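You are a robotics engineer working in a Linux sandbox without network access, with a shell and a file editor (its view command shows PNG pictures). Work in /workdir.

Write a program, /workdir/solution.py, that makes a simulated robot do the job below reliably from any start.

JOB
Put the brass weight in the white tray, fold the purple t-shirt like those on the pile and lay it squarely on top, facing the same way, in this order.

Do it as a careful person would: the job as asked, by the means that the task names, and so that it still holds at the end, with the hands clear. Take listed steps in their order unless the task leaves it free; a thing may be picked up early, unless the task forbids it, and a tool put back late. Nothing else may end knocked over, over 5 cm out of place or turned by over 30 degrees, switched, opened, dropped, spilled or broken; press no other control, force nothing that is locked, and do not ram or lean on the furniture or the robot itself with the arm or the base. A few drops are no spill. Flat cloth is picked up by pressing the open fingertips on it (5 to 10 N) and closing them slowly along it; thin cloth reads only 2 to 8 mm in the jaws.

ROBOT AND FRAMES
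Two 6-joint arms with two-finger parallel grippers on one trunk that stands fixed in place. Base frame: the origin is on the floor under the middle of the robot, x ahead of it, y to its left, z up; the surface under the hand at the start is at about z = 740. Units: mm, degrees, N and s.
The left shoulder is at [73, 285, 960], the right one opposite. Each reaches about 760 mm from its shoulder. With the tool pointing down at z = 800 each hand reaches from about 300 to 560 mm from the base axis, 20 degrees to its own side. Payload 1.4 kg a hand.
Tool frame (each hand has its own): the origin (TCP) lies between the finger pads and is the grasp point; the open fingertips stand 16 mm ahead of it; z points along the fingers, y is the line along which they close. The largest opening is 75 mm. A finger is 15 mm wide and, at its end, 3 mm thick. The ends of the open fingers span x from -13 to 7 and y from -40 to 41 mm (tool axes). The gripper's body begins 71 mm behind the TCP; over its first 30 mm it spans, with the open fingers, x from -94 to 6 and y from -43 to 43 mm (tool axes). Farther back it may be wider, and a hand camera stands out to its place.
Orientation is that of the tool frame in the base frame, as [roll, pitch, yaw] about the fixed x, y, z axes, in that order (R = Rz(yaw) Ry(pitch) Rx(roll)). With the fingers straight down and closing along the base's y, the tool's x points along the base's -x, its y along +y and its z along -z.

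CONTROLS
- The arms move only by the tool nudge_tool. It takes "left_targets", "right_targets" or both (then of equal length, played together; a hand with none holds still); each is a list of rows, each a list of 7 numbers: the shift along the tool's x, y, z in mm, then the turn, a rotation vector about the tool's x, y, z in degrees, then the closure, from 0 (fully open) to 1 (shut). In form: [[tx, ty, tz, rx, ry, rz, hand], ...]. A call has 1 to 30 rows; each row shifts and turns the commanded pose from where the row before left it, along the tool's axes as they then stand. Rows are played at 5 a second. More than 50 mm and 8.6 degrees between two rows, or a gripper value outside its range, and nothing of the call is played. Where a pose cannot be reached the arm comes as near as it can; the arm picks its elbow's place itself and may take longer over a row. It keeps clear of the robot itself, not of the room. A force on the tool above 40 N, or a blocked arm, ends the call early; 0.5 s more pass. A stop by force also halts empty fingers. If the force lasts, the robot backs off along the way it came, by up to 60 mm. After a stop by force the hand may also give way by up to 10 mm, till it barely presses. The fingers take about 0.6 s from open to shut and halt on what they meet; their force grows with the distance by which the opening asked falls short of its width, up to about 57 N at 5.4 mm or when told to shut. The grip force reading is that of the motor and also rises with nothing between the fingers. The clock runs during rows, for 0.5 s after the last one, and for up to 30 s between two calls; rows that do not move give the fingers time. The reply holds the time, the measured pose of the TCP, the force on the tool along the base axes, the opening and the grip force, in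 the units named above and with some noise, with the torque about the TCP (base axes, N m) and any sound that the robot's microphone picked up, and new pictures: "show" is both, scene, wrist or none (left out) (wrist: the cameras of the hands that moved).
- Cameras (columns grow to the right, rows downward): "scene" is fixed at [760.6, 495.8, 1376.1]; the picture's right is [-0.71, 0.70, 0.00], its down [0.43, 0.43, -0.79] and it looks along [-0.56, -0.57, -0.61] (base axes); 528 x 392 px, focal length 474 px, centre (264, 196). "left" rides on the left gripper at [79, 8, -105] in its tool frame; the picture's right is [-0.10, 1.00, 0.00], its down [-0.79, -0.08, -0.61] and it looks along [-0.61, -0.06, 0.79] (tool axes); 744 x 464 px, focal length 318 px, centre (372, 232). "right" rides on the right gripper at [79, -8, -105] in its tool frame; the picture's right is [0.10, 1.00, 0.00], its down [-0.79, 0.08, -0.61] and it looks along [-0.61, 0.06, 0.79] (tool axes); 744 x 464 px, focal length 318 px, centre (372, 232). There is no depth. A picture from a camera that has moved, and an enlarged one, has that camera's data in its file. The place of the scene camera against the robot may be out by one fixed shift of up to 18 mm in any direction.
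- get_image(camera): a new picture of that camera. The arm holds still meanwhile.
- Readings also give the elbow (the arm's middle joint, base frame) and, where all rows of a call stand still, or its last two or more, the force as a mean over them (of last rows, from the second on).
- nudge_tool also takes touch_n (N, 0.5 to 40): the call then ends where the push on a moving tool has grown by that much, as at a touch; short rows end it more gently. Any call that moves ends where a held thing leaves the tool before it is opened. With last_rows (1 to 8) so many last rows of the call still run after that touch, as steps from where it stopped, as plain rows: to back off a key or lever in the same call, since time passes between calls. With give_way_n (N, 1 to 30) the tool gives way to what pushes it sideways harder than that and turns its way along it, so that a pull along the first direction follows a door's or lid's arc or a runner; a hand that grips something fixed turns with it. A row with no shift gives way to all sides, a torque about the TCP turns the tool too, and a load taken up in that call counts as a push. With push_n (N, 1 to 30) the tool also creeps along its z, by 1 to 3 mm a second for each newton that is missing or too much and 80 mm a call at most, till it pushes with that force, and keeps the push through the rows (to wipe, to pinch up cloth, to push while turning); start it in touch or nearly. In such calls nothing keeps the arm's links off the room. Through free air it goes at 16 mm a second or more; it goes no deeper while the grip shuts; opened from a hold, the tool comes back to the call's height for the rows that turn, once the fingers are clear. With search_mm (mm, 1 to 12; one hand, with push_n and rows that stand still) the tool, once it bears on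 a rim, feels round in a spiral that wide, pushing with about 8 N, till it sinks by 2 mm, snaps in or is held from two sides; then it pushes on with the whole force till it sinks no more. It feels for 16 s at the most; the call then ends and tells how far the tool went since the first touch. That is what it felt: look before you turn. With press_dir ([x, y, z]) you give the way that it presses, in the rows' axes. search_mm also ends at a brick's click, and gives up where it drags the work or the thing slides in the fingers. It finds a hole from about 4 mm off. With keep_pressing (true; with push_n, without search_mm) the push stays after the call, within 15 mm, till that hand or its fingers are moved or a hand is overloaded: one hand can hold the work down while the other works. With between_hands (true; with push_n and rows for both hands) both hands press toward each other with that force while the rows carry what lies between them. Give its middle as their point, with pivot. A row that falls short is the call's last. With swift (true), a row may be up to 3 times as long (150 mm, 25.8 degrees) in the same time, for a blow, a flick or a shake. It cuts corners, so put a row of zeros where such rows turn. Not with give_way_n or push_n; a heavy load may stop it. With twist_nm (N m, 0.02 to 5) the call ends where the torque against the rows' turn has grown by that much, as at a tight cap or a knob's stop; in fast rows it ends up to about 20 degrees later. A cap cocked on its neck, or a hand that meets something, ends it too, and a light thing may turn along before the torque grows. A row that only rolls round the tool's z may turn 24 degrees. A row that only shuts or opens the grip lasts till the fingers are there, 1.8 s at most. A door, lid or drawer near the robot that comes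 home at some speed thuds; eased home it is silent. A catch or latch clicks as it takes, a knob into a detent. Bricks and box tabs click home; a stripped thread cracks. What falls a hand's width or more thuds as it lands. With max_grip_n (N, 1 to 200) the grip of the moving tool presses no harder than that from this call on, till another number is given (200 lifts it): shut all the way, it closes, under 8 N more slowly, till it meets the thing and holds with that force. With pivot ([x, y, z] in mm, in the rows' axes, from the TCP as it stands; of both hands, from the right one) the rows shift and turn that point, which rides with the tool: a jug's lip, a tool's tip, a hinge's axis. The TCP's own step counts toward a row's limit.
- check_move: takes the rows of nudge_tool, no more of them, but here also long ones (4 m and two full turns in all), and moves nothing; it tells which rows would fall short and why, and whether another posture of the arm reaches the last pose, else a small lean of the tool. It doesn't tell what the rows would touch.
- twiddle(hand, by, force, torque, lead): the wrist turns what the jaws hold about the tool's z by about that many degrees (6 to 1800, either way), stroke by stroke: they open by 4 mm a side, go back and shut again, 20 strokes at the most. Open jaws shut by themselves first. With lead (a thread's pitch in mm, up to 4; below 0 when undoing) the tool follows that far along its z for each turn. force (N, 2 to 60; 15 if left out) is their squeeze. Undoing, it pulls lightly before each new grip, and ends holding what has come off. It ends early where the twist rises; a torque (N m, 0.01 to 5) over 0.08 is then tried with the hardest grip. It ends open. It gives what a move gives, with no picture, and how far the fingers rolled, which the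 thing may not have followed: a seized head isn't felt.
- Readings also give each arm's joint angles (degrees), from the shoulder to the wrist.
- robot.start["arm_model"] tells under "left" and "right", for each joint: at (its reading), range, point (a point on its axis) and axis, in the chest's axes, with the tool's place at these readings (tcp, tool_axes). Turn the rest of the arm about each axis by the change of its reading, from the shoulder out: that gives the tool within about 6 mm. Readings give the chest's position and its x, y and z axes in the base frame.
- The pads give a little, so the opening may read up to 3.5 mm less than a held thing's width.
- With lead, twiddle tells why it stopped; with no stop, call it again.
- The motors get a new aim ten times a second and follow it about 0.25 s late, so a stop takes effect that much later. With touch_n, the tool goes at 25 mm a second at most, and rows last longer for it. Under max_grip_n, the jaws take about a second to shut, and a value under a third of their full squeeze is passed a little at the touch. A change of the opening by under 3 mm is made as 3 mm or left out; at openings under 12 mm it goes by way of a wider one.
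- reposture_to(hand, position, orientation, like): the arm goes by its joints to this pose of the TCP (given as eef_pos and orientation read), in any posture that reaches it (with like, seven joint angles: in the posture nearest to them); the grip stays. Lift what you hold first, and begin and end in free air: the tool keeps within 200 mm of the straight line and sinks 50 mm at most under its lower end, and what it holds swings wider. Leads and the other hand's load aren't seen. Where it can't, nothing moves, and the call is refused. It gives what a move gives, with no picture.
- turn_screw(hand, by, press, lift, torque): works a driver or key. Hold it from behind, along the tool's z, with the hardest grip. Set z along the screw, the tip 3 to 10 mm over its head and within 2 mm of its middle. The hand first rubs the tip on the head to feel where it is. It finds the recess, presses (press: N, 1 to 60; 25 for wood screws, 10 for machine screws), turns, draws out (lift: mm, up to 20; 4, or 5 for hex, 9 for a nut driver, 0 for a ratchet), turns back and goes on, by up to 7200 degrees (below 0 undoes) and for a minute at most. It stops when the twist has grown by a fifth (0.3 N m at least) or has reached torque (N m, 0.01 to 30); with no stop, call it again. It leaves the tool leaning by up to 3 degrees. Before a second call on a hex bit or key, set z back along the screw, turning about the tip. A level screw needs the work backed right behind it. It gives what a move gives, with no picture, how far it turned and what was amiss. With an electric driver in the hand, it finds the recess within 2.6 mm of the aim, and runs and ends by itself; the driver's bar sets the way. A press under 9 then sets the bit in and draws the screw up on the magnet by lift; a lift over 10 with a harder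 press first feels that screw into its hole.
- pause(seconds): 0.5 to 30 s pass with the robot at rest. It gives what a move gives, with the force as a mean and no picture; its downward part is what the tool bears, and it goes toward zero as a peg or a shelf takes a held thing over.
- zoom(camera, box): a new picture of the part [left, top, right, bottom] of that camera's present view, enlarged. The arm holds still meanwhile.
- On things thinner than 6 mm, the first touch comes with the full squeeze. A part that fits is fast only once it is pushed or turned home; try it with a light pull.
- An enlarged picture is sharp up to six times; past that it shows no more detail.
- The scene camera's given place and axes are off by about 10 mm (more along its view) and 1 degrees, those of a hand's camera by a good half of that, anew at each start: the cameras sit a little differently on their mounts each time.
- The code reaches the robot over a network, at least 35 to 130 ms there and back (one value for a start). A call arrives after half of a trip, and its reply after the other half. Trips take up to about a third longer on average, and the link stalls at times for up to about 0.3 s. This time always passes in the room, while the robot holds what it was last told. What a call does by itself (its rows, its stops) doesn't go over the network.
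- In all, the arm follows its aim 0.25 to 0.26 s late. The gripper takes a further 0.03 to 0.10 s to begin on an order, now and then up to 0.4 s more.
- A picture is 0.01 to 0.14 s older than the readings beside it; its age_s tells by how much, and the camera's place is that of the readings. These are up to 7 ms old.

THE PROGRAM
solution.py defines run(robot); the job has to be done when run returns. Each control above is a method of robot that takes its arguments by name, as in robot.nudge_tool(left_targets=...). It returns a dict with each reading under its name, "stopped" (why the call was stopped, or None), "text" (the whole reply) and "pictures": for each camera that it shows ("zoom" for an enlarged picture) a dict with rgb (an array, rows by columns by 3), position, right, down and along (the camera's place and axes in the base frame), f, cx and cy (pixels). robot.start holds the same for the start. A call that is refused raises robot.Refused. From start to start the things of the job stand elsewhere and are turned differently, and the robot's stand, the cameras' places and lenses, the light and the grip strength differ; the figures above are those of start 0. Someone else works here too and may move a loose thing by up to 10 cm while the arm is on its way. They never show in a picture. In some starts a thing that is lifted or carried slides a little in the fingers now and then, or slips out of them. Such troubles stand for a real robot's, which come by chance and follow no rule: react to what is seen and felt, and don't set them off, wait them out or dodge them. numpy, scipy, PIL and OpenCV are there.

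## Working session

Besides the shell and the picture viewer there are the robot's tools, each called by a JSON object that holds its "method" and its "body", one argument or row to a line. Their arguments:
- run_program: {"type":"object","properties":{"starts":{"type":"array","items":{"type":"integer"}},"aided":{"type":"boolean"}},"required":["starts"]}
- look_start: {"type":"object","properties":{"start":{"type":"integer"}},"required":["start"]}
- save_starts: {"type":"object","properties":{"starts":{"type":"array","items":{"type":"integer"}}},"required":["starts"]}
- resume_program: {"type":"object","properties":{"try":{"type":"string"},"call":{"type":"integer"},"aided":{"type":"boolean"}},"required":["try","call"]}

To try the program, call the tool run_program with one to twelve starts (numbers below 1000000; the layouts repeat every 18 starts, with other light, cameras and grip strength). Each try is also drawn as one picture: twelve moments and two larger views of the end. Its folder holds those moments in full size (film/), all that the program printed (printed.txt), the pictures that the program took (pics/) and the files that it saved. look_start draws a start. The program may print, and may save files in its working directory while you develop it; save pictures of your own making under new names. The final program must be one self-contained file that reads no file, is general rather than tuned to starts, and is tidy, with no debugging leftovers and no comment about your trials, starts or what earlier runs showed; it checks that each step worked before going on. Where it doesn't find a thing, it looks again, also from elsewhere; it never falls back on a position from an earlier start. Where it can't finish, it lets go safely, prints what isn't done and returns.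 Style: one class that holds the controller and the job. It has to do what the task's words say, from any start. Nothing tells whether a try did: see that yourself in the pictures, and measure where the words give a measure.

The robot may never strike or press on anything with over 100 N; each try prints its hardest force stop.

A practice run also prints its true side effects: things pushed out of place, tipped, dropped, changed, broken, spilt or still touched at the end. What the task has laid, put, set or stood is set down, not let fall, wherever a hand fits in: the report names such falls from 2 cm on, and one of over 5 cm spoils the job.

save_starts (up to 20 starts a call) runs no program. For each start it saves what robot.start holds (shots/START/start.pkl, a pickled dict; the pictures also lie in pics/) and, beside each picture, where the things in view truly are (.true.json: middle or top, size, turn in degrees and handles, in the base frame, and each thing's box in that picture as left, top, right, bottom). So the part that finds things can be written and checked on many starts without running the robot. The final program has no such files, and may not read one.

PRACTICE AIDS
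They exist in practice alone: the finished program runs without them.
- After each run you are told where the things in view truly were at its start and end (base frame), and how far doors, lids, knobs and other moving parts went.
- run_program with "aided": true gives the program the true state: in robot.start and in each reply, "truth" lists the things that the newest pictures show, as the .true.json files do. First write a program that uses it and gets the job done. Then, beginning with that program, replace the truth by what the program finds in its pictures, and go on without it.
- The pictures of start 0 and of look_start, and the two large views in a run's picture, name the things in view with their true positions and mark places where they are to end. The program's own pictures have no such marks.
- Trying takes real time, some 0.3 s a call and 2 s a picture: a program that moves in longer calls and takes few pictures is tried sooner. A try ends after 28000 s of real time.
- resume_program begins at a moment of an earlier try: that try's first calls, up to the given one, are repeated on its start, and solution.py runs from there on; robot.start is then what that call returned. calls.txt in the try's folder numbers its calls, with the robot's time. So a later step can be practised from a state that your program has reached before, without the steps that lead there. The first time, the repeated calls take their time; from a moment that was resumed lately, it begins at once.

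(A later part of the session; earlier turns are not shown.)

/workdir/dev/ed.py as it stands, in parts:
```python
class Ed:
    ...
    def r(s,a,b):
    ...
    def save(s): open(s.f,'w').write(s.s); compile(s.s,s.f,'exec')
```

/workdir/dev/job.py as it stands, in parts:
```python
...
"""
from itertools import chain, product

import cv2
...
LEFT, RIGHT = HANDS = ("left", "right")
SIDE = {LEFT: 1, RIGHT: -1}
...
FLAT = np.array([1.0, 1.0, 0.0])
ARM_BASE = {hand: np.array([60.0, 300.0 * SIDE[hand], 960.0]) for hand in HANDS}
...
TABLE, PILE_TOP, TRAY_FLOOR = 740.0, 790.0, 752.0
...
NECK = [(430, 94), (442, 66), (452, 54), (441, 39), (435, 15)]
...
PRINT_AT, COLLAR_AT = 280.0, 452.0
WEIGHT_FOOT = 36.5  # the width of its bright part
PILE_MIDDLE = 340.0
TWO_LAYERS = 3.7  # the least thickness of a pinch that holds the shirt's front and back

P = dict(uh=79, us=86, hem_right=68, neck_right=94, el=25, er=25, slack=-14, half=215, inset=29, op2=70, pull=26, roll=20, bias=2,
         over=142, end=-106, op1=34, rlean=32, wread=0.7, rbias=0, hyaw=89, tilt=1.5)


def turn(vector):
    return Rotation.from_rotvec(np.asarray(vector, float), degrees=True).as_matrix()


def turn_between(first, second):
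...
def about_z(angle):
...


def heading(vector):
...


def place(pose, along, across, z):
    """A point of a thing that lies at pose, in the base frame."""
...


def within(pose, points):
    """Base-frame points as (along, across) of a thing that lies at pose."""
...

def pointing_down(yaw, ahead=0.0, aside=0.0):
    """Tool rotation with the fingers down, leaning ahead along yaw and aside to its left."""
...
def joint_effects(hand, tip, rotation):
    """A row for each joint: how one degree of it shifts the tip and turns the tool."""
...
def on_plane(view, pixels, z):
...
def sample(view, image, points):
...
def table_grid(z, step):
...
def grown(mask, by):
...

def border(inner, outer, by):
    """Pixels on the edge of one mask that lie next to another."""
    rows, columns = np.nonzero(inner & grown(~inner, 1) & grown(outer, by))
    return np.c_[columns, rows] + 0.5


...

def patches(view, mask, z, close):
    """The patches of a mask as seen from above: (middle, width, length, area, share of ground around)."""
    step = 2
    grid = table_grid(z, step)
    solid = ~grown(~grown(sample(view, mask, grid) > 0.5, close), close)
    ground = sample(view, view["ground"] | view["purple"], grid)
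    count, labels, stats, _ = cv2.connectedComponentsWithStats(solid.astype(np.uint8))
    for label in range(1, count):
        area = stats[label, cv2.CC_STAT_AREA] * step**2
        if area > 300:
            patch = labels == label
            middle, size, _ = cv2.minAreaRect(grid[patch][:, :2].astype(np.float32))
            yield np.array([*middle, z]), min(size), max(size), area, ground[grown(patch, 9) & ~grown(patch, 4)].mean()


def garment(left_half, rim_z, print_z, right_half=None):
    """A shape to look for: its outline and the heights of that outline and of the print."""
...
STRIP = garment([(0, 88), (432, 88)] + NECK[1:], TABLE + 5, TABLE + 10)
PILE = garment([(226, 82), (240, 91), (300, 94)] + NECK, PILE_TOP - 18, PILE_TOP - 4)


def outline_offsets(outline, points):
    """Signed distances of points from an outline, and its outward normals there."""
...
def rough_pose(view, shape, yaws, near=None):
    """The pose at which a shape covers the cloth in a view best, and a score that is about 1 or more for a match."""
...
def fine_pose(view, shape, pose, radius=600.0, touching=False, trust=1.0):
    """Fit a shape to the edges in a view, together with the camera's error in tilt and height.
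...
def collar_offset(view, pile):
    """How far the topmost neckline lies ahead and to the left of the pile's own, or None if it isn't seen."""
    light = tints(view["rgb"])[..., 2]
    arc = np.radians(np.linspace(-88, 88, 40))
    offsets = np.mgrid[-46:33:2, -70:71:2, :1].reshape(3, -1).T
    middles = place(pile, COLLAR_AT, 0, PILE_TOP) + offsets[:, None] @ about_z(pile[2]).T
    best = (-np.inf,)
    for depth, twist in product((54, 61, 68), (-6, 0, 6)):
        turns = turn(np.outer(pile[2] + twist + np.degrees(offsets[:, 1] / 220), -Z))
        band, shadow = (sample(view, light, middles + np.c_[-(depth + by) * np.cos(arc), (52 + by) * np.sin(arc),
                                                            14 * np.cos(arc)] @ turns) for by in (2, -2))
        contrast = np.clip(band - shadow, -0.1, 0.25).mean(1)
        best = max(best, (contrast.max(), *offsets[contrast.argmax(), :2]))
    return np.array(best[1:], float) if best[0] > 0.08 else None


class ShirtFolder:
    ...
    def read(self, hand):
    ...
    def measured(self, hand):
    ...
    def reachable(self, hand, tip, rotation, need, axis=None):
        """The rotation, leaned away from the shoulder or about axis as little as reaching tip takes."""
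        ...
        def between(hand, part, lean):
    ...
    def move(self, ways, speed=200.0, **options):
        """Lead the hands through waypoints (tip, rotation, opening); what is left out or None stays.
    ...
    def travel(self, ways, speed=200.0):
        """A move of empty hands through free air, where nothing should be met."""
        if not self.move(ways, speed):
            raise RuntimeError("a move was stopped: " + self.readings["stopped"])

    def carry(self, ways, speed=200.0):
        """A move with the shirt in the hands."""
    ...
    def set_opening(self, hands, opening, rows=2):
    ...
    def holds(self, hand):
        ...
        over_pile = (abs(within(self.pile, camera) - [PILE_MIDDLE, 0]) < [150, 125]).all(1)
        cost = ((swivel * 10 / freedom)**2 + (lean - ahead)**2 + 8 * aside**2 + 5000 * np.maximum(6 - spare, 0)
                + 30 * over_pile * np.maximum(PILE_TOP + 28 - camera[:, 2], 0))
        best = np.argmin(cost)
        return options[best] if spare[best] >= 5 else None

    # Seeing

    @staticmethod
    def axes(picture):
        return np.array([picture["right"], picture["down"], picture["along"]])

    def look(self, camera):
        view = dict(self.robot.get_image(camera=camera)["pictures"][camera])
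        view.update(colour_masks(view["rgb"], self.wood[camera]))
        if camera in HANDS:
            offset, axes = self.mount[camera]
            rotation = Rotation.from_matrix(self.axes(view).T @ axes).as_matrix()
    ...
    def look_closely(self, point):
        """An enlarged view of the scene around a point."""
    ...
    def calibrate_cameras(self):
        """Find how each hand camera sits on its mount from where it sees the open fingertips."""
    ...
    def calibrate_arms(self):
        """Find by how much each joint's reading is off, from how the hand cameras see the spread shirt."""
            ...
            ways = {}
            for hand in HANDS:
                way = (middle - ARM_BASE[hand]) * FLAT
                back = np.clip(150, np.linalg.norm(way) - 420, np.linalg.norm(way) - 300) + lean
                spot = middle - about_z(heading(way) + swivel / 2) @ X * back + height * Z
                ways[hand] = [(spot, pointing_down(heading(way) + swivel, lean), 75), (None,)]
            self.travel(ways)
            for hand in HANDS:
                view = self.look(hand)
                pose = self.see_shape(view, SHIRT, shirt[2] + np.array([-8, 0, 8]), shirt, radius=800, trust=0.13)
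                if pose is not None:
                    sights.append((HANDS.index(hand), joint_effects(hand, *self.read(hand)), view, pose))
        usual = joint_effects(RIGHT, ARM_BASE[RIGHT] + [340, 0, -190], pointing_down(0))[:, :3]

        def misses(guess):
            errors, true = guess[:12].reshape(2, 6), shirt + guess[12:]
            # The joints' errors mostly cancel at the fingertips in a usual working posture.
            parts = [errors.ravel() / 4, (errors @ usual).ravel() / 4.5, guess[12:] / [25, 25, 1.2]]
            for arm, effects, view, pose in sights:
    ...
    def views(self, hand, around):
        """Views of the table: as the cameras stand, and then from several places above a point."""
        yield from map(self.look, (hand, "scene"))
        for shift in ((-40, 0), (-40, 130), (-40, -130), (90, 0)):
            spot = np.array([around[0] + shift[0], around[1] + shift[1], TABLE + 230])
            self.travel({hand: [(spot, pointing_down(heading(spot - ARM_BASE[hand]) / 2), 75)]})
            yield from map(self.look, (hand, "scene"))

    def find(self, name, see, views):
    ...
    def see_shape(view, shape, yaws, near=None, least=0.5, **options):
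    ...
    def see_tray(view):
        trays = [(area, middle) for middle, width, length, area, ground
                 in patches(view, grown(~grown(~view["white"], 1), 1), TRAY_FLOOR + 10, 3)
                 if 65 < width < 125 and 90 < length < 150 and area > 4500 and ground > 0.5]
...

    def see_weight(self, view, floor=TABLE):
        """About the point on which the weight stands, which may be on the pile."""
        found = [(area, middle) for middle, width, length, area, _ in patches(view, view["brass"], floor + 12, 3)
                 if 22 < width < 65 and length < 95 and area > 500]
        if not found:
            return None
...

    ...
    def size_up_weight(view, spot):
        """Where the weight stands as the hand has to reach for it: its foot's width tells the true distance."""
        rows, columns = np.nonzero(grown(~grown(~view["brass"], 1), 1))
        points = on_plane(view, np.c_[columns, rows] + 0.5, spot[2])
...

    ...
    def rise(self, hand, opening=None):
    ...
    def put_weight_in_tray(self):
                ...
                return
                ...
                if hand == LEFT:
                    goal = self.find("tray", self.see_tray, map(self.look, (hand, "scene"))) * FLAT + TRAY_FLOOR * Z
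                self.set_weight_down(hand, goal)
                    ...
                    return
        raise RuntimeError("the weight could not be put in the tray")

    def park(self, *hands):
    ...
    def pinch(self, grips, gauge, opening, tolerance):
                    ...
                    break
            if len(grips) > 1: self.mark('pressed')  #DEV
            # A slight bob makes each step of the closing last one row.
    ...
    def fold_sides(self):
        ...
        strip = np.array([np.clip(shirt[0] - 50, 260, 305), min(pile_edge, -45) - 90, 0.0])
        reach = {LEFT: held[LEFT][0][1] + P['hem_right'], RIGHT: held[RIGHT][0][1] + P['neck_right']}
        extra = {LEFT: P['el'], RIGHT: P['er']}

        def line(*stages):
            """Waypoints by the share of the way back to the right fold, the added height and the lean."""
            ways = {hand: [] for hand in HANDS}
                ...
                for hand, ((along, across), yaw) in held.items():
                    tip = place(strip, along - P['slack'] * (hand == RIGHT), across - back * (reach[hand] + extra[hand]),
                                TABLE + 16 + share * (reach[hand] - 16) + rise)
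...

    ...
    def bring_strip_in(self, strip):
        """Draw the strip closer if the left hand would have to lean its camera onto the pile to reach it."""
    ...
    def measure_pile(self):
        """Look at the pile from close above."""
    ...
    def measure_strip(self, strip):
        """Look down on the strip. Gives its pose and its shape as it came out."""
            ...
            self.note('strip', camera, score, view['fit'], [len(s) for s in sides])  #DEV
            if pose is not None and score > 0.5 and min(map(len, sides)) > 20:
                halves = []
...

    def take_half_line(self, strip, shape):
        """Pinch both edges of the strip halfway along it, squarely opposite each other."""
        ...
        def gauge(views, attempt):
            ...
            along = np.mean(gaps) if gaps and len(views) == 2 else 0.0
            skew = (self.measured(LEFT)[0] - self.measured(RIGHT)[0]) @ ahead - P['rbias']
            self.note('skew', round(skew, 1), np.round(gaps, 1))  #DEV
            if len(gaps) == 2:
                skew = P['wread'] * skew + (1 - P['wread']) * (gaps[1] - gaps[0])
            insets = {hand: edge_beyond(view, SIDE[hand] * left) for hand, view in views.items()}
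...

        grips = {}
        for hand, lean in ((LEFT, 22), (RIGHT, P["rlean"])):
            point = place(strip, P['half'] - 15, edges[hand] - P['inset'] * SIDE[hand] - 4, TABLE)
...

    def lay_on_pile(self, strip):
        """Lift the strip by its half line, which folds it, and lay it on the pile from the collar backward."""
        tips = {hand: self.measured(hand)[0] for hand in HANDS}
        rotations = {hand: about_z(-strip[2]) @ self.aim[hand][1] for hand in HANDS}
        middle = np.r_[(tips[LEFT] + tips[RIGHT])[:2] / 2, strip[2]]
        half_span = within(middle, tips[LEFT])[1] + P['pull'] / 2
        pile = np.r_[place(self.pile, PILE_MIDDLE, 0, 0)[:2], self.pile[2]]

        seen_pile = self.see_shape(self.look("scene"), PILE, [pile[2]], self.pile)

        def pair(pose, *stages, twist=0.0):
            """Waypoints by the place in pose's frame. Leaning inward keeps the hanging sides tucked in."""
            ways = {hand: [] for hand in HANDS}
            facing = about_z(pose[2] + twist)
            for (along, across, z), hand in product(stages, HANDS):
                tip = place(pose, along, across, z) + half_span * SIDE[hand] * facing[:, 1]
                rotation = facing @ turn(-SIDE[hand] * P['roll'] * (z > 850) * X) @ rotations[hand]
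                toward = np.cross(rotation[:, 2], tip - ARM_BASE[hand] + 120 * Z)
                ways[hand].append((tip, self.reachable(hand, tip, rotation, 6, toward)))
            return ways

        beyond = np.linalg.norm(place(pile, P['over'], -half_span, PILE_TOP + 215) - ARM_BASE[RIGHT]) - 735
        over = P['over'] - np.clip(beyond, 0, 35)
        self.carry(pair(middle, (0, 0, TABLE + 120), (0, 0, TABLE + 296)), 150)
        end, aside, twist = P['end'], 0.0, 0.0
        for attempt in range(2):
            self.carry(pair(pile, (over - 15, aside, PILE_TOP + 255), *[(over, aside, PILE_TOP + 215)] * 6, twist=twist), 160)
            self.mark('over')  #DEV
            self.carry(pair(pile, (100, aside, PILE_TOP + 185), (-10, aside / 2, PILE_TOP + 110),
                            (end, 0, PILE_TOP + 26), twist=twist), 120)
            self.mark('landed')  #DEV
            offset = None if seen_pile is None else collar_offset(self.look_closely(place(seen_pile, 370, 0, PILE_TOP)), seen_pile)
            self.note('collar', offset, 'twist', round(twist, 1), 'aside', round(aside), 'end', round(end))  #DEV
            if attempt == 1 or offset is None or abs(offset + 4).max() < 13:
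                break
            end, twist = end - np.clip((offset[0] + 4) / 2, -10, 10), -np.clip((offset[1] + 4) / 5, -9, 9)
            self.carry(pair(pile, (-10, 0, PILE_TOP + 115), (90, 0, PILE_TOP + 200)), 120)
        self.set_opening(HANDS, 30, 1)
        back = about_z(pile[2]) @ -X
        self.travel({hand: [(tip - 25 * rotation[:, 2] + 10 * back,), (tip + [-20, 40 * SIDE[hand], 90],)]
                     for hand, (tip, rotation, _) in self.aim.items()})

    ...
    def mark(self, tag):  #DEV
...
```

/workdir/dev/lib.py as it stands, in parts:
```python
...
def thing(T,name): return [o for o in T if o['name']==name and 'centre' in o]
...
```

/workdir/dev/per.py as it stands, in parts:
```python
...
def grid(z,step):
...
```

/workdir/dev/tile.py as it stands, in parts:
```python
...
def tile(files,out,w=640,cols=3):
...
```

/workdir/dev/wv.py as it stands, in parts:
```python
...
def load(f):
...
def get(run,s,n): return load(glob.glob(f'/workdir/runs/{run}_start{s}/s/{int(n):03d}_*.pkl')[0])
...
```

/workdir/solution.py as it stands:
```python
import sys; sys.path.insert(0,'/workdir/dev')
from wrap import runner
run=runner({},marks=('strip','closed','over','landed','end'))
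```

View /workdir/runs/027_start25/film.png

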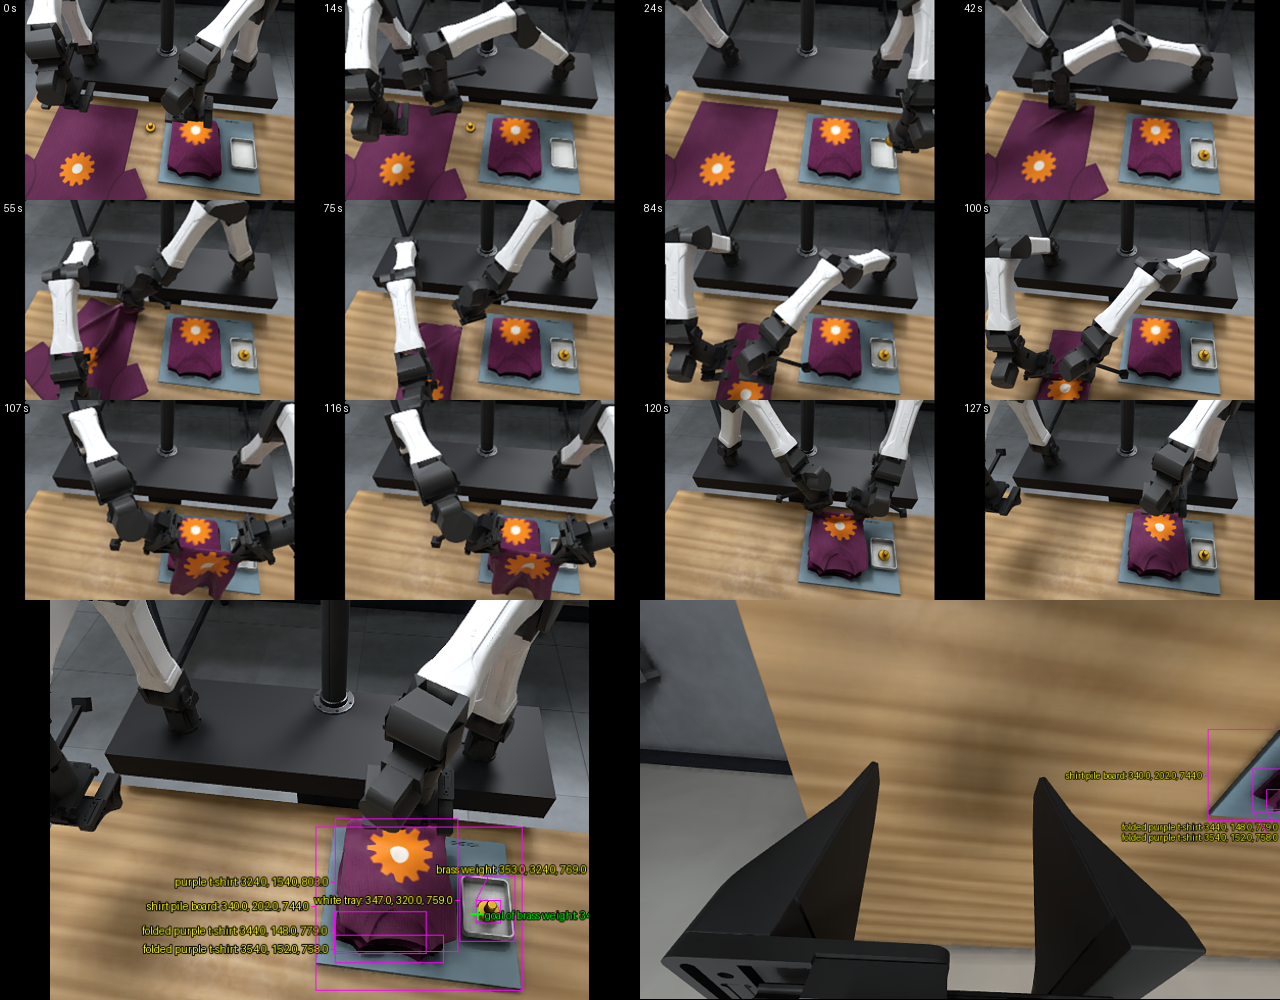

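View /workdir/runs/027_start23/film.png

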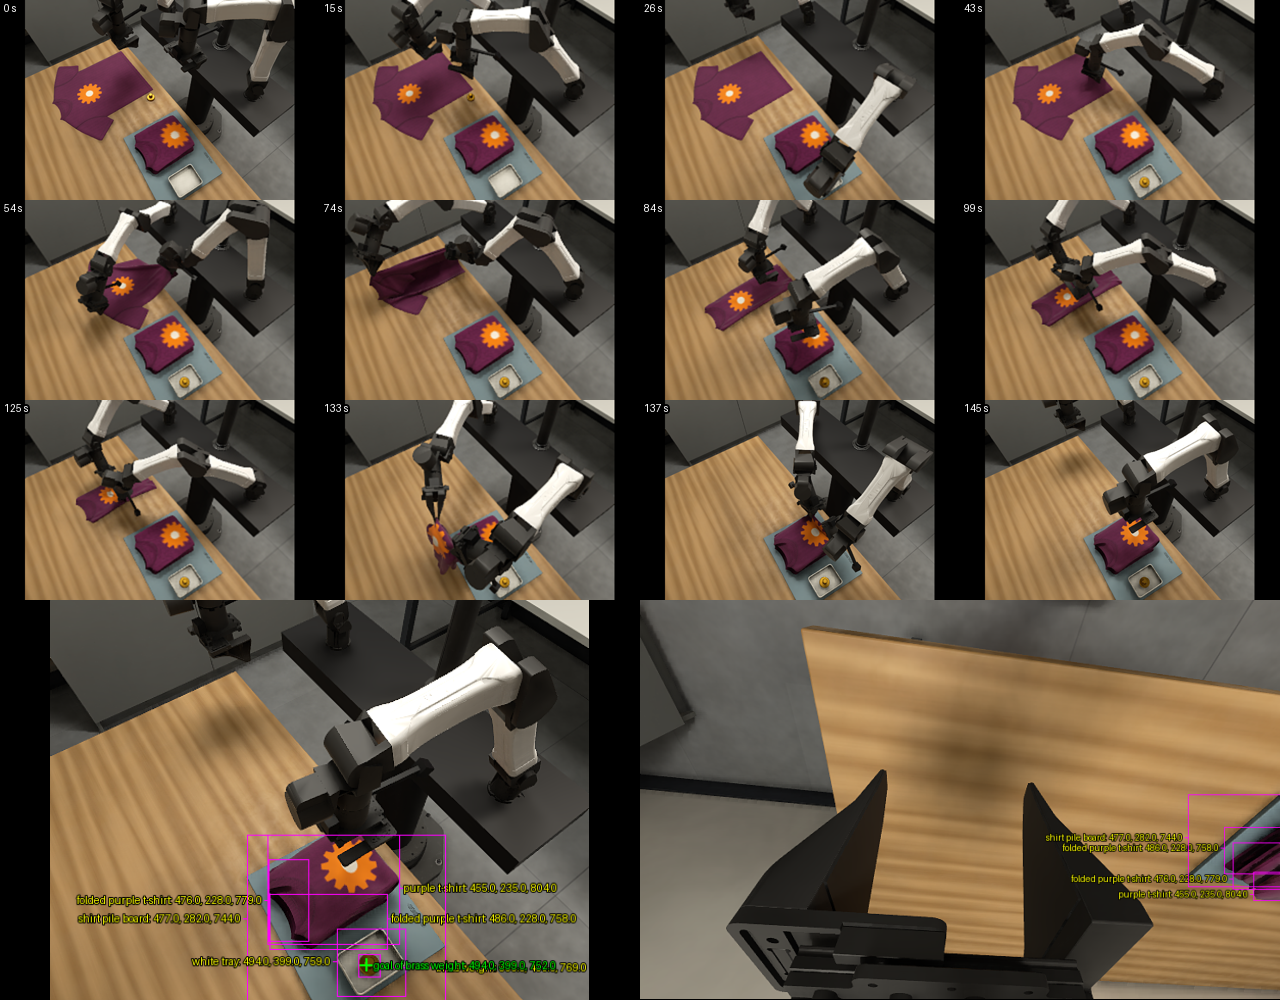

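```bash
cd /workdir; cat dev/wv.py; cat dev/ed.py; cat > dev/moved.py <<'E'
import sys,glob,pickle,numpy as np,collections
c=collections.Counter(); n=0
for d in sorted(glob.glob('/workdir/runs/02[2-7]_start*')):
    seen={}
    for f in sorted(glob.glob(d+'/s/*scene*.pkl')):
        T=pickle.load(open(f,'rb'))['truth'] or []
        for o in T:
            k=o['name']
            if k in('purple t-shirt','brass weight'): continue
            p=o.get('centre') or o.get('middle') or o.get('top')
            if p is None: continue
            seen.setdefault((k,round(p[2]/12)),[]).append(p[:2])
    n+=1
    for k,v in seen.items():
        m=np.linalg.norm(np.ptp(np.array(v),axis=0))
        if m>6: print(d.split('/')[-1],k,round(m))
print(n)
E
python dev/moved.py
```

```text
import sys,glob; sys.path.insert(0,'/workdir/dev')
from job import *
import pickle
from tile import tile
from lib import thing
np.set_printoptions(precision=1,suppress=True,linewidth=200,legacy='1.25')
def load(f):
    d=pickle.load(open(f,'rb')); v=dict(d['pic']); c=d['cam']; v.update(colour_masks(v['rgb'],d['wood'][c])); ax=ShirtFolder.axes(v)
    if 'rig' in d:
        s=ShirtFolder.__new__(ShirtFolder); s.wood,s.mount,s.mount_error,s.joint_error=d['wood'],d['rig'],d['mount'],d['je']
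        s.robot=type('R',(),dict(get_image=lambda _,camera:dict(pictures={c:d['pic']})))(); return s.look(c),d
    if c in HANDS: v['apex']=v['position']+d['apex'][c]@ax; v['position']=v['position']+d['mount'][c]@ax
    return v,d
def get(run,s,n): return load(glob.glob(f'/workdir/runs/{run}_start{s}/s/{int(n):03d}_*.pkl')[0])
if __name__=='__main__':
    ims=[]
    for a in sys.argv[3:]:
        run,s,ns=a.split(':')
        for n in ns.split(','):
            v,d=get(run,s,n); im=v['rgb'][:,:,::-1].copy()
            for p in border(v['cloth'],v['ground'],5).astype(int)[::3]: im[p[1],p[0]]=(0,255,0)
            if 'apex' in v: cv2.circle(im,project(v,v['apex']).astype(int).tolist(),4,(0,0,255),-1)
            cv2.putText(im,f'{s}:{n} {d["mount"].get(d["cam"])}',(4,20),0,.7,(0,255,0),2); ims.append(im)
    tile(ims,'/workdir/dev/t.png',int(sys.argv[1]),int(sys.argv[2]))
class Ed:
    def __init__(s,f='/workdir/dev/job.py'): s.f=f; s.s=open(f).read()
    def r(s,a,b):
        assert s.s.count(a)==1,(s.s.count(a),a); s.s=s.s.replace(a,b)
    def between(s,a,b,new):
        assert s.s.count(a)==1,(s.s.count(a),a); i=s.s.index(a); j=s.s.index(b,i); s.s=s.s[:i]+new+s.s[j:]
    def save(s): open(s.f,'w').write(s.s); compile(s.s,s.f,'exec')
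51
```

```bash
cd /workdir; cat > dev/fin.py <<'E'
from wv import *
import job
from hang import rz
TOP=garment([(222,82),(236,88),(300,92)]+NECK,PILE_TOP+10,PILE_TOP+25)
for run in sys.argv[1].split(','):
  for dd in sorted(glob.glob(f'/workdir/runs/{run}_start*'),key=lambda d:int(d.split('start')[-1])):
    fs=glob.glob(dd+'/s/*left_check_pile.pkl')
    if not fs: continue
    v,d=load(fs[-1]); pile=d['pile']
    pose,score=rough_pose(v,TOP,[pile[2]],pile)
    pts=within(pile,on_plane(v,border(v['cloth'],v['ground'],5),PILE_TOP+10))
    off=outline_offsets(PILE['outline'],pts)[0]; off=off[off<150]
    f=fine_pose(v,TOP,pile,trust=3)
    m=None if f is None else np.r_[within(pile,place(f,340,0,0))-[340,0],f[2]-pile[2]]
    o2=outline_offsets(PILE['outline'],v['edges'])[0]; o2=o2[o2<150]
    s=ShirtFolder.__new__(ShirtFolder); s.pile=pile
    t,w=s.see_tray(v),s.see_weight(v,TRAY_FLOOR)
    print(dd.split('/')[-1],round(score,2),m,np.percentile(off,[2,50,98]),np.percentile(o2,[2,50,98]),None if t is None or w is None else round(np.linalg.norm((t-w)[:2])),t is None,w is None)
E
cd dev; python fin.py 024,025,026,027
```

```text
024_start0 2.02 [-8.2  0.3 -1.3] [-68.7  -2.2  16.3] [-79.1  -1.4   9. ] 8 False False
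024_start2 2.01 [-1.7  3.5  1.6] [-79.3  -8.7  35.7] [-84.   -2.9  51.5] 8 False False
024_start3 1.91 [ -7.6 -10.6  -2.4] [-71.8  -6.6  18.8] [-80.1  -2.6   5.8] 11 False False
024_start4 2.0 [-3.1 -8.3 -1. ] [-72.7  -4.   61.4] [-79.7  -3.9  73.1] 16 False False
024_start5 1.92 [-1.4  0.9  5.8] [-78.8  -5.4  66.1] [-81.7  -1.6  65.9] 1 False False
024_start11 1.93 [-1.1  6.4  1.3] [-71.7   1.7  57.3] [-76.2   1.7  53. ] 11 False False
024_start14 2.02 [-4.2 -2.6 -1.4] [-75.9  -5.1  38.8] [-82.8  -3.   57. ] 8 False False
024_start16 2.02 [-8.9 -3.5 -0.3] [-71.1  -7.6  48. ] [-83.8  -2.7  60.3] 9 False False
024_start17 2.13 [-7.6 -8.5  0.7] [-68.2  -5.5  58. ] [-79.5  -2.3  68.8] 14 False False
025_start1 1.91 [-9.3  4.6  0.9] [-66.7 -13.5  61.9] [-80.   -6.6  57.5] 207 False False
025_start3 2.02 [-6.8 -3.1 -3.8] [-70.2  -1.4  14.8] [-78.3  -1.7  13.7] 6 False False
025_start4 1.92 [-2.5 -0.9  1. ] [-77.2  -5.   63.1] [-81.8  -3.1  68.7] 15 False False
025_start5 2.18 [ 1.3 -9.7  0.1] [-80.7   4.   69.8] [-83.9   2.2  80.6] 4 False False
025_start6 2.07 [-4.7  1.  -2.7] [-80.8   2.8  43.5] [-79.2  -0.6  12.2] 6 False False
025_start7 1.98 [-9.5 13.8  5.5] [-70.7  -9.2  20.1] [-79.3  -4.3  11.9] 4 False False
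025_start8 2.09 [-16.4  -7.8  -1.9] [-59.8  -0.9  72.9] [-79.2  -1.4  84.2] 5 False False
025_start10 2.07 [-1.9 -1.  -0.2] [-78.7   3.3  61.6] [-82.3   2.   62.9] 3 False False
025_start11 1.9 [0.7 5.4 1.5] [-75.9  -1.7  60.1] [-79.7  -0.7  57.4] 9 False False
025_start12 1.94 [-7.  -1.6  0.1] [-69.5  -5.3  14.9] [-79.7  -3.    6.6] 5 False False
025_start13 2.03 [-7.9  2.2  2.1] [-73.9  -5.7  59.3] [-85.2  -3.7   8. ] 5 False False
025_start15 2.16 [-8.   0.9 -0.7] [-69.2   3.7  55.5] [-76.9   3.1  55.1] 10 False False
026_start5 2.1 [  0.2 -13.6  -4.2] [-77.7   0.2  71.7] [-81.9  -0.   84.6] 6 False False
026_start6 2.06 [ -6.  -12.7  -6.4] [-73.2   2.3  41.9] [-81.1   3.8  55.2] 7 False False
026_start7 1.9 [-11.1 -10.5  -7.1] [-63.   -4.7  41. ] [-77.1  -2.5  54.4] 4 False False
026_start9 2.05 [-5.1 -3.8 -6.1] [-70.1   0.8  70.1] [-79.3  -0.3  65.7] 3 False False
026_start14 2.03 [-6.2 -8.7 -5.3] [-68.   -6.4  52.4] [-79.1  -3.9  45.2] 9 False False
026_start16 2.09 [-16.8  -6.6  -3.4] [-64.   -0.7  58.1] [-83.3  -2.1  67. ] 6 False False
027_start18 2.0 [-6.8 -3.4 -3.4] [-67.7  -3.3  17.2] [-75.7  -1.6   7.5] 4 False False
027_start20 2.04 [-8.4  3.4 -1.5] [-69.1  -3.8  54.1] [-81.4  -2.4  48.6] 5 False False
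027_start21 2.0 [-7.9 -7.7 -1.3] [-73.5  -4.1  50.1] [-84.9  -2.7  64.3] 5 False False
027_start22 1.94 [-7.1 -4.4 -1.2] [-68.5  -4.   59.5] [-78.2  -2.2  66.8] 17 False False
027_start23 1.89 [-1.1  6.   4. ] [-82.5  -6.4  72. ] [-84.2  -3.3  58.4] 212 False False
027_start24 1.98 [-2.9 -3.7 -1.7] [-72.6  -6.4  61.9] [-80.9  -4.5  67.9] 5 False False
027_start25 2.05 [-8.4  7.7 -0.9] [-67.8  -2.8  71.1] [-78.4  -0.4  66.8] 4 False False
027_start27 2.0 [-7.4  5.6 -2.9] [-68.6   0.2  60.9] [-78.7  -2.6  55. ] 6 False False
027_start29 2.0 [-7.9  0.9 -2.8] [-68.8   4.   56.3] [-75.4   1.8  48. ] 12 False False
027_start32 1.98 [-3.3 -2.9 -1.3] [-75.7  -4.1  55.4] [-81.7  -3.1  70. ] 7 False False
027_start33 2.04 [-0.4  4.7 -3.8] [-77.   -3.2  65.1] [-78.7  -2.6  59.7] 9 False False
027_start34 2.12 [-5.1 -1.2 -2.9] [-71.9  -4.   73.3] [-79.9  -2.5  68. ] 3 False False
```

```bash
cd /workdir; cat > dev/fw.py <<'E'
from wv import *
def cands(view,z):
    step=2; grid=table_grid(z,step); close=3
    solid = ~grown(~grown(sample(view, view['brass'], grid) > 0.5, close), close)
    orange=sample(view,view['orange'],grid)
    count, labels, stats, _ = cv2.connectedComponentsWithStats(solid.astype(np.uint8))
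    for label in range(1,count):
        area=stats[label,4]*4
        if area>500:
            patch=labels==label
            middle,size,_=cv2.minAreaRect(grid[patch][:,:2].astype(np.float32))
            if 22<min(size)<65 and max(size)<95:
                yield np.array([*middle,z]),min(size),max(size),area,orange[grown(patch,9)&~grown(patch,4)].mean()
good=[];ims=[]
for f in sorted(glob.glob('/workdir/runs/02[57]_start*/s/*.pkl')):
    if not any(t in f for t in('weight','check_pile','measure_pile')): continue
    v,d=load(f); w=thing(d['truth'] or [],'brass weight')
    for m,a,b,ar,o in cands(v,752):
        ok=bool(w) and np.linalg.norm(m[:2]-w[0]['centre'][:2])<60
        if ok: good.append(o)
        if not ok or o>.1:
            print(f[14:],ok,m,round(a),round(b),ar,round(o,2))
            im=v['rgb'][:,:,::-1].copy(); im[v['brass']]=(0,255,0); ims.append(im)
print(len(good),np.percentile(good,[50,90,99,100])*100)
tile(ims[:12],'/workdir/dev/t.png',370,4)
E
cd dev; python fw.py
```

```text
025_start1/s/050_left_check_pile.pkl False [334.  133.8 752. ] 47 78 1664 0.48
025_start13/s/019_left_put_weight_in_tray.pkl False [526.5 348.5 752. ] 61 84 3612 0.0
025_start6/s/020_left_put_weight_in_tray.pkl False [506.4 192.1 752. ] 60 86 3760 0.0
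025_start7/s/019_left_put_weight_in_tray.pkl False [414.2 301.4 752. ] 62 90 3528 0.0
025_start8/s/019_left_put_weight_in_tray.pkl False [526.3 343.7 752. ] 60 87 3076 0.0
027_start18/s/020_left_put_weight_in_tray.pkl False [455. 239. 752.] 58 94 3864 0.0
027_start20/s/019_left_put_weight_in_tray.pkl False [434. 230. 752.] 56 84 3384 0.0
027_start23/s/019_left_put_weight_in_tray.pkl False [558.8 410.4 752. ] 61 87 3316 0.0
027_start23/s/049_left_check_pile.pkl False [444.5 192.1 752. ] 51 56 1684 0.33
027_start25/s/019_left_put_weight_in_tray.pkl False [406.9 336.1 752. ] 61 89 3260 0.0
027_start32/s/020_left_put_weight_in_tray.pkl False [503.5 215.8 752. ] 63 81 3440 0.0
027_start34/s/019_left_put_weight_in_tray.pkl False [486. 215. 752.] 58 92 3428 0.0
208 [0.  0.  0.1 0.3]
```

View /workdir/dev/t.png

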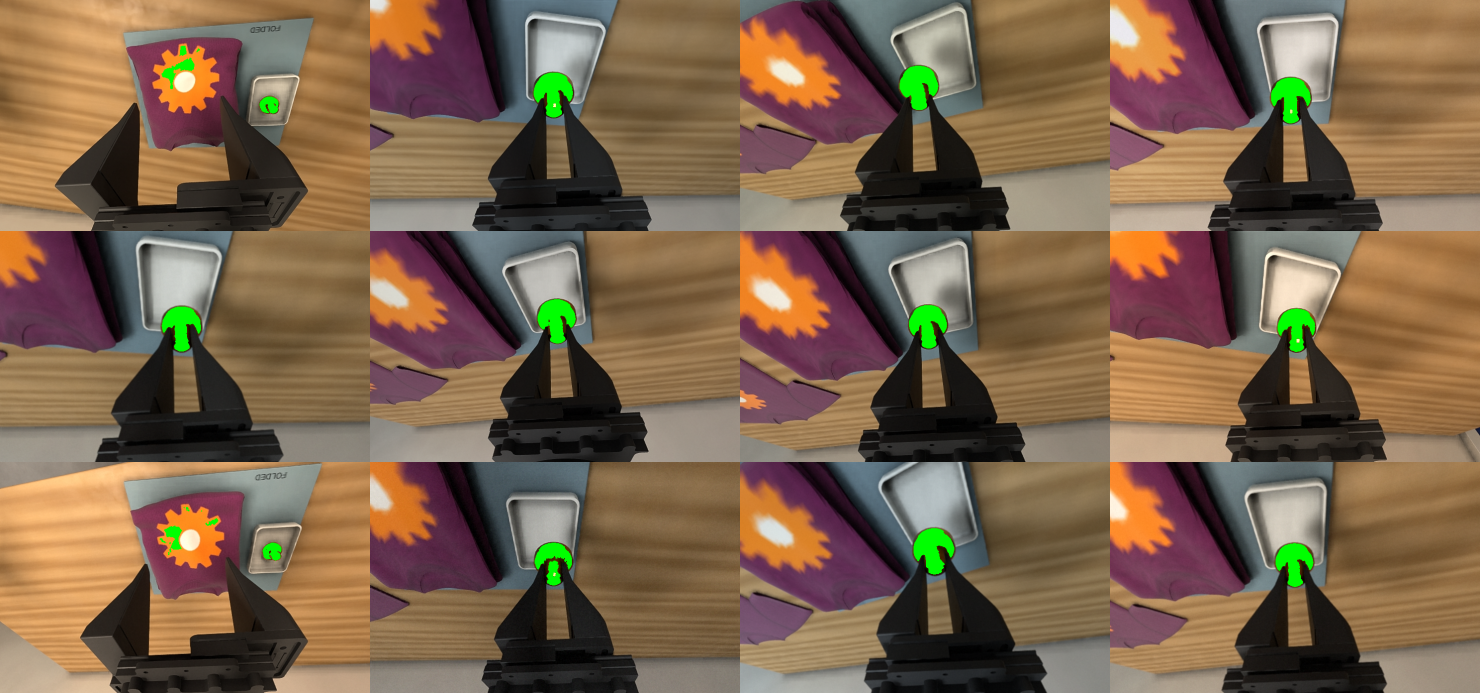

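```bash
cd /workdir; cp dev/job.py dev/job_v27.py; cat > dev/mk.py <<'E'
import re
from ed import Ed
e=Ed(); e.s=open('/workdir/dev/job_v27.py').read()
e.s=''.join(l for l in e.s.splitlines(True) if not l.rstrip().endswith('#DEV') and 'self.mark(' not in l)
e.r("from itertools import chain, product\n","from contextlib import suppress\nfrom itertools import chain, product\n")
e.between("WEIGHT_FOOT = 36.5","\n\n\ndef turn(",'''PILE_MIDDLE = 340.0
WEIGHT_FOOT = 36.5  # the width of its bright part

# The folds, in the same measures as the outlines.
HEM_GRIP, SHOULDER_GRIP = 79.0, 86.0  # the left fold line, at its two ends
RIGHT_FOLD = {LEFT: 68.0, RIGHT: 94.0}  # the right one, at each hand's end
HALF_LINE = 215.0
HALF_INSET = 29.0  # how far inside the strip's edges the half line is pinched
TWO_LAYERS = 3.7  # the least thickness of a pinch that holds the shirt's front and back''')
e.between("def patches(","    count, labels",'''def patches(view, mask, z, setting):
    """The patches of a mask as seen from above: (middle, width, length, area, share of setting around)."""
    step = 2
    grid = table_grid(z, step)
    solid = ~grown(~grown(sample(view, mask, grid) > 0.5, 3), 3)
    around = sample(view, setting, grid)
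''')
e.r("area, ground[grown(patch, 9)","area, around[grown(patch, 9)")
e.r('''def border(inner''','''def despeckled(mask, by=1):
    return grown(~grown(~mask, by), by)


def border(inner''')
e.r('''patches(view, grown(~grown(~view["white"], 1), 1), TRAY_FLOOR + 10, 3)''','''patches(view, despeckled(view["white"]), TRAY_FLOOR + 10, view["ground"] | view["purple"])''')
e.r('''grown(~grown(~view["brass"], 1), 1)''','''despeckled(view["brass"])''')
e.r('''        found = [(area, middle) for middle, width, length, area, _ in patches(view, view["brass"], floor + 12, 3)
''','''        found = [((in_print < 0.1, area), middle) for middle, width, length, area, in_print
                 in patches(view, view["brass"], floor + 12, view["orange"])
''')
e.r('''    @staticmethod
    def size_up_weight(''','''    def weight_is_in_tray(self, view):
        tray, spot = self.see_tray(view), self.see_weight(view, TRAY_FLOOR)
        return tray is not None and spot is not None and np.linalg.norm((spot - tray) * FLAT) < 42

    @staticmethod
    def size_up_weight(''')
e.between('''            else:
                view = self.look(hand)
                tray, spot''','''        raise RuntimeError("the weight could''','''            elif self.weight_is_in_tray(self.look(LEFT)):
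                return
''')
e.r('''goal = self.find("tray", self.see_tray, map(self.look, (hand, "scene")))''','''goal = self.find("tray", self.see_tray, self.views(LEFT, tray))''')
e.r('''            self.travel({hand: [(spot, pointing_down(heading(spot - ARM_BASE[hand]) / 2), 75)]})''',
'''            rotation = pointing_down(heading(spot - ARM_BASE[hand]) / 2)
            self.travel({hand: [(spot, rotation, None if self.holds(hand) else 75)]})''')
e.r('''"""A move of empty hands through free air''','''"""A move through free air''')
e.r("PILE_TOP - 18, PILE_TOP - 4)\n","PILE_TOP - 18, PILE_TOP - 4)\nFOLDED = dict(PILE, rim_z=PILE_TOP + 10, print_z=PILE_TOP + 25)\n")
for k,v in dict(uh='HEM_GRIP',us='SHOULDER_GRIP',half='HALF_LINE',inset='HALF_INSET',op1='34',op2='70',hyaw='89',tilt='1.5',roll='20').items(): e.s=e.s.replace(f"P['{k}']",v)
e.r('P["rlean"]','32')
e.between("        reach = {LEFT: held","\n        def line","        reach = {hand: held[hand][0][1] + RIGHT_FOLD[hand] for hand in HANDS}\n")
e.r("along - P['slack'] * (hand == RIGHT), across - back * (reach[hand] + extra[hand]),","along + 14 * (hand == RIGHT), across - back * (reach[hand] + 25),")
e.r("gap + HALF_LINE - 220 + P['bias'] * SIDE[hand]","gap + HALF_LINE - (PRINT_AT - 60) + 2 * SIDE[hand]")
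e.r(" - P['rbias']","")
e.r("P['wread'] * skew + (1 - P['wread']) *","0.7 * skew + 0.3 *")
e.r("if pose is not None and score > 0.5 and","if score > 0.5 and")
e.s=e.s[:e.s.index("    def lay_on_pile(")]+'''    def lay_on_pile(self, strip):
        """Lift the strip by its half line, which folds it, and lay it on the pile from the collar backward."""
        tips = {hand: self.measured(hand)[0] for hand in HANDS}
        rotations = {hand: about_z(-strip[2]) @ self.aim[hand][1] for hand in HANDS}
        middle = np.r_[(tips[LEFT] + tips[RIGHT])[:2] / 2, strip[2]]
        half_span = within(middle, tips[LEFT])[1] + 13  # a slight pull keeps the fold taut
        pile = np.r_[place(self.pile, PILE_MIDDLE, 0, 0)[:2], self.pile[2]]
        seen_pile = self.see_shape(self.look("scene"), PILE, [pile[2]], self.pile)

        def pair(pose, *stages, twist=0.0):
            """Waypoints as (along pose, height). Leaning inward keeps the hanging sides tucked in."""
            ways = {hand: [] for hand in HANDS}
            facing = about_z(pose[2] + twist)
            for (along, z), hand in product(stages, HANDS):
                tip = place(pose, along, 0, z) + half_span * SIDE[hand] * facing[:, 1]
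                rotation = facing @ turn(-SIDE[hand] * 20 * (z > PILE_TOP + 60) * X) @ rotations[hand]
                toward = np.cross(rotation[:, 2], tip - ARM_BASE[hand] + 120 * Z)
                ways[hand].append((tip, self.reachable(hand, tip, rotation, 6, toward)))
            return ways

        def lay(end, twist):
            """Let the hanging shirt come to rest over the pile's far edge, then draw it back and down."""
            too_far = np.linalg.norm(place(pile, 142, -half_span, PILE_TOP + 215) - ARM_BASE[RIGHT]) - 735
            over = 142 - np.clip(too_far, 0, 35)
            self.carry(pair(pile, (over - 15, PILE_TOP + 255), *[(over, PILE_TOP + 215)] * 6, twist=twist), 160)
            self.carry(pair(pile, (100, PILE_TOP + 185), (-10, PILE_TOP + 110), (end, PILE_TOP + 26), twist=twist), 120)

        self.carry(pair(middle, (0, TABLE + 120), (0, TABLE + 296)), 150)
        near_edge = -106
        lay(near_edge, 0.0)
        if seen_pile is not None:
            offset = collar_offset(self.look_closely(place(seen_pile, 370, 0, PILE_TOP)), seen_pile)
            if offset is not None and abs(offset).max() >= 13:
                self.carry(pair(pile, (-10, PILE_TOP + 115), (90, PILE_TOP + 200)), 120)
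                lay(near_edge - np.clip(offset[0] / 2, -10, 10), -np.clip(offset[1] / 5, -9, 9))
        self.set_opening(HANDS, 30, 1)
        back = about_z(pile[2]) @ -X
        self.travel({hand: [(tip - 25 * rotation[:, 2] + 10 * back,), (tip + [-20, 40 * SIDE[hand], 90],)]
                     for hand, (tip, rotation, _) in self.aim.items()})

    def fold_onto_pile(self, near):
        strip, shape = self.measure_strip(near)
        self.measure_pile()
        self.take_half_line(strip, shape)
        self.lay_on_pile(strip)

    def lies_on_pile(self, view):
        """Whether the folded shirt covers the pile squarely, with no cloth beside it."""
        top = self.see_shape(view, FOLDED, [self.pile[2]], self.pile, least=1.5, trust=3)
        if top is None:
            return False
        off_middle = abs(within(self.pile, place(top, PILE_MIDDLE, 0, 0)) - [PILE_MIDDLE, 0]).max()
        grid = table_grid(PILE_TOP, 5)
        cloth = grid[sample(view, despeckled(view["purple"], 3), grid) > 0.5]
        stray_area = (outline_offsets(PILE["outline"], within(top, cloth))[0] > 30).sum() * 5**2
        return off_middle < 25 and abs(top[2] - self.pile[2]) < 10 and stray_area < 1000

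    # The job

    def survey(self):
        """Take the hands away from the pile; gives a view of it and of the tray from above."""
        self.travel({LEFT: [(place(self.pile, 260, 150, PILE_TOP + 160), pointing_down(-30, 15), 75),
                            (place(self.pile, 250, 0, PILE_TOP + 160), pointing_down(self.pile[2], -12))],
                     RIGHT: [(place(self.pile, 260, -200, PILE_TOP + 160), pointing_down(40, 20), 75),
                             (np.array([330, -350, TABLE + 200]), pointing_down(0))]})
        view = self.look(LEFT)
        self.travel({LEFT: [(place(self.pile, 280, 170, PILE_TOP + 160), pointing_down(0))]})
        return view

    def let_go(self):
        """Set down whatever is held and raise the hands."""
        ways = {}
        for hand in filter(self.holds, HANDS):
            tip = self.aim[hand][0]
            over_pile = (abs(within(self.pile, tip) - [PILE_MIDDLE, 0]) < [125, 105]).all()
            ways[hand] = [(tip * FLAT + (PILE_TOP + 20 if over_pile else TABLE + 22) * Z,)]
        with suppress(RuntimeError):
            self.move(ways, speed=80)
        for hand in HANDS:
            with suppress(RuntimeError):
                self.set_opening([hand], 50)
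                self.rise(hand)

    def with_second_try(self, step, *arguments):
        try:
            return step(*arguments)
        except RuntimeError as trouble:
            print(f"Trying once more: {trouble}.")
            self.let_go()
            self.park(*HANDS)
            return step(*arguments)

    def work(self):
        weight, shirt = "put the weight in the tray", "fold the shirt and lay it squarely on the pile"
        to_do = [weight, shirt]
        try:
            self.calibrate_cameras()
            self.pile = self.find("pile", self.see_pile, self.views(LEFT, (400, 120)))
            self.calibrate_arms()
            self.park(RIGHT)
            self.with_second_try(self.put_weight_in_tray)
            to_do.remove(weight)
            self.measure_pile()
            strip = self.bring_strip_in(self.with_second_try(self.fold_sides))
            self.with_second_try(self.fold_onto_pile, strip)
            view = self.survey()
            if self.lies_on_pile(view):
                to_do.remove(shirt)
            if not (self.weight_is_in_tray(view) or self.weight_is_in_tray(self.look(LEFT))):
                to_do.insert(0, weight)
        except Exception as trouble:
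            print(f"Stopped: {trouble}.")
            self.let_go()
        print(f"Not done: {'; '.join(to_do)}." if to_do else "The job is done.")


def run(robot):
    ShirtFolder(robot).work()
'''
e.r("return np.array(best[1:], float) if best[0] > 0.08 else None","return np.array(best[1:]) + 4.0 if best[0] > 0.08 else None")
e.save()
print(re.findall(r".*\bP\[.*",e.s))
E
cd dev; python mk.py; python -m pyflakes job.py 2>&1 | head; awk 'length>120{print FILENAME": "FNR": "length}' job.py; wc -l job.py
cat > fin.py <<'E'
from wv import *
import job
for run in sys.argv[1].split(','):
  for dd in sorted(glob.glob(f'/workdir/runs/{run}_start*'),key=lambda d:int(d.split('start')[-1])):
    fs=glob.glob(dd+'/s/*left_check_pile.pkl')
    if not fs: continue
    view,d=load(fs[-1]); pile=d['pile']
    self=ShirtFolder.__new__(ShirtFolder); self.pile=pile
    top = self.see_shape(view, FOLDED, [self.pile[2]], self.pile, least=1.5, trust=3)
    grid = table_grid(PILE_TOP, 5)
    cloth = grid[sample(view, despeckled(view["purple"], 3), grid) > 0.5]
    o=outline_offsets(PILE["outline"], within(top, cloth))[0] if top is not None else np.zeros(1)
    print(dd.split('/')[-1],self.lies_on_pile(view),self.weight_is_in_tray(view),[int((o>t).sum()*25) for t in (20,30,40)],end=' | ')
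E
python fin.py 022,023,024,025,026,027
```

```text
[]
python3.13: No module named pyflakes
job.py: 365: 124
job.py: 684: 121
job.py: 906: 127
job.py: 939: 127
1084 job.py
024_start0 True True [0, 0, 0] | 024_start2 True True [0, 0, 0] | 024_start3 True True [0, 0, 0] | 024_start4 True True [0, 0, 0] | 024_start5 True True [0, 0, 0] | 024_start11 True True [200, 0, 0] | 024_start14 True True [0, 0, 0] | 024_start16 True True [0, 0, 0] | 024_start17 True True [0, 0, 0] | 025_start1 True True [0, 0, 0] | 025_start3 True True [0, 0, 0] | 025_start4 True True [0, 0, 0] | 025_start5 True True [200, 0, 0] | 025_start6 True True [25, 0, 0] | 025_start7 True True [0, 0, 0] | 025_start8 True True [0, 0, 0] | 025_start10 True True [0, 0, 0] | 025_start11 True True [0, 0, 0] | 025_start12 True True [0, 0, 0] | 025_start13 True True [0, 0, 0] | 025_start15 True True [0, 0, 0] | 026_start5 True True [0, 0, 0] | 026_start6 True True [0, 0, 0] | 026_start7 True True [0, 0, 0] | 026_start9 True True [0, 0, 0] | 026_start14 True True [0, 0, 0] | 026_start16 True True [0, 0, 0] | 027_start18 True True [0, 0, 0] | 027_start20 True True [0, 0, 0] | 027_start21 True True [0, 0, 0] | 027_start22 True True [0, 0, 0] | 027_start23 True True [0, 0, 0] | 027_start24 True True [0, 0, 0] | 027_start25 True True [0, 0, 0] | 027_start27 True True [0, 0, 0] | 027_start29 True True [150, 0, 0] | 027_start32 True True [0, 0, 0] | 027_start33 True True [0, 0, 0] | 027_start34 True True [0, 0, 0] | 
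```

```bash
cd /workdir/dev; awk 'length>120{print FNR": "$0}' job.py; grep -n "stray_area" job.py
```

```text
365:             error = sign * self.joint_error[hand] @ joint_effects(hand, tip + error[:3] / 2, turn(error[3:] / 2) @ rotation)
684:         return self.move({hand: [(tip * FLAT + height,), (spot * FLAT + height, swing @ rotation)]}) and self.holds(hand)
906:             self.travel({LEFT: [(place(self.pile, PILE_MIDDLE - 40, 0, PILE_TOP + 60), pointing_down(self.pile[2] - 15), 75)]})
939:         edges = {LEFT: np.interp(HALF_LINE, *shape["outline"][:-3:-1].T), RIGHT: np.interp(HALF_LINE, *shape["outline"][:2].T)}
1021:        stray_area = (outline_offsets(PILE["outline"], within(top, cloth))[0] > 30).sum() * 5**2
1022:        return off_middle < 25 and abs(top[2] - self.pile[2]) < 10 and stray_area < 1000
```

```bash
cd /workdir/dev; python - <<'E'
from ed import Ed
e=Ed()
e.r('''            error = sign * self.joint_error[hand] @ joint_effects(hand, tip + error[:3] / 2, turn(error[3:] / 2) @ rotation)
''','''            halfway = tip + error[:3] / 2, turn(error[3:] / 2) @ rotation
            error = sign * self.joint_error[hand] @ joint_effects(hand, *halfway)
''')
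e.r('''        return self.move({hand: [(tip * FLAT + height,), (spot * FLAT + height, swing @ rotation)]}) and self.holds(hand)
''','''        way = [(tip * FLAT + height,), (spot * FLAT + height, swing @ rotation)]
        return self.move({hand: way}) and self.holds(hand)
''')
e.r('''            self.travel({LEFT: [(place(self.pile, PILE_MIDDLE - 40, 0, PILE_TOP + 60), pointing_down(self.pile[2] - 15), 75)]})
''','''            spot = place(self.pile, PILE_MIDDLE - 40, 0, PILE_TOP + 60)
            self.travel({LEFT: [(spot, pointing_down(self.pile[2] - 15), 75)]})
''')
e.r('''        edges = {LEFT: np.interp(HALF_LINE, *shape["outline"][:-3:-1].T), RIGHT: np.interp(HALF_LINE, *shape["outline"][:2].T)}
''','''        edges = {LEFT: np.interp(HALF_LINE, *shape["outline"][:-3:-1].T),
                 RIGHT: np.interp(HALF_LINE, *shape["outline"][:2].T)}
''')
e.r("[0] > 30).sum() * 5**2","[0] > 25).sum() * 5**2"); e.r("stray_area < 1000","stray_area < 400")
e.save()
E
cp job.py ../solution.py; cp job.py job_v28.py
```

```text
(no output)
```

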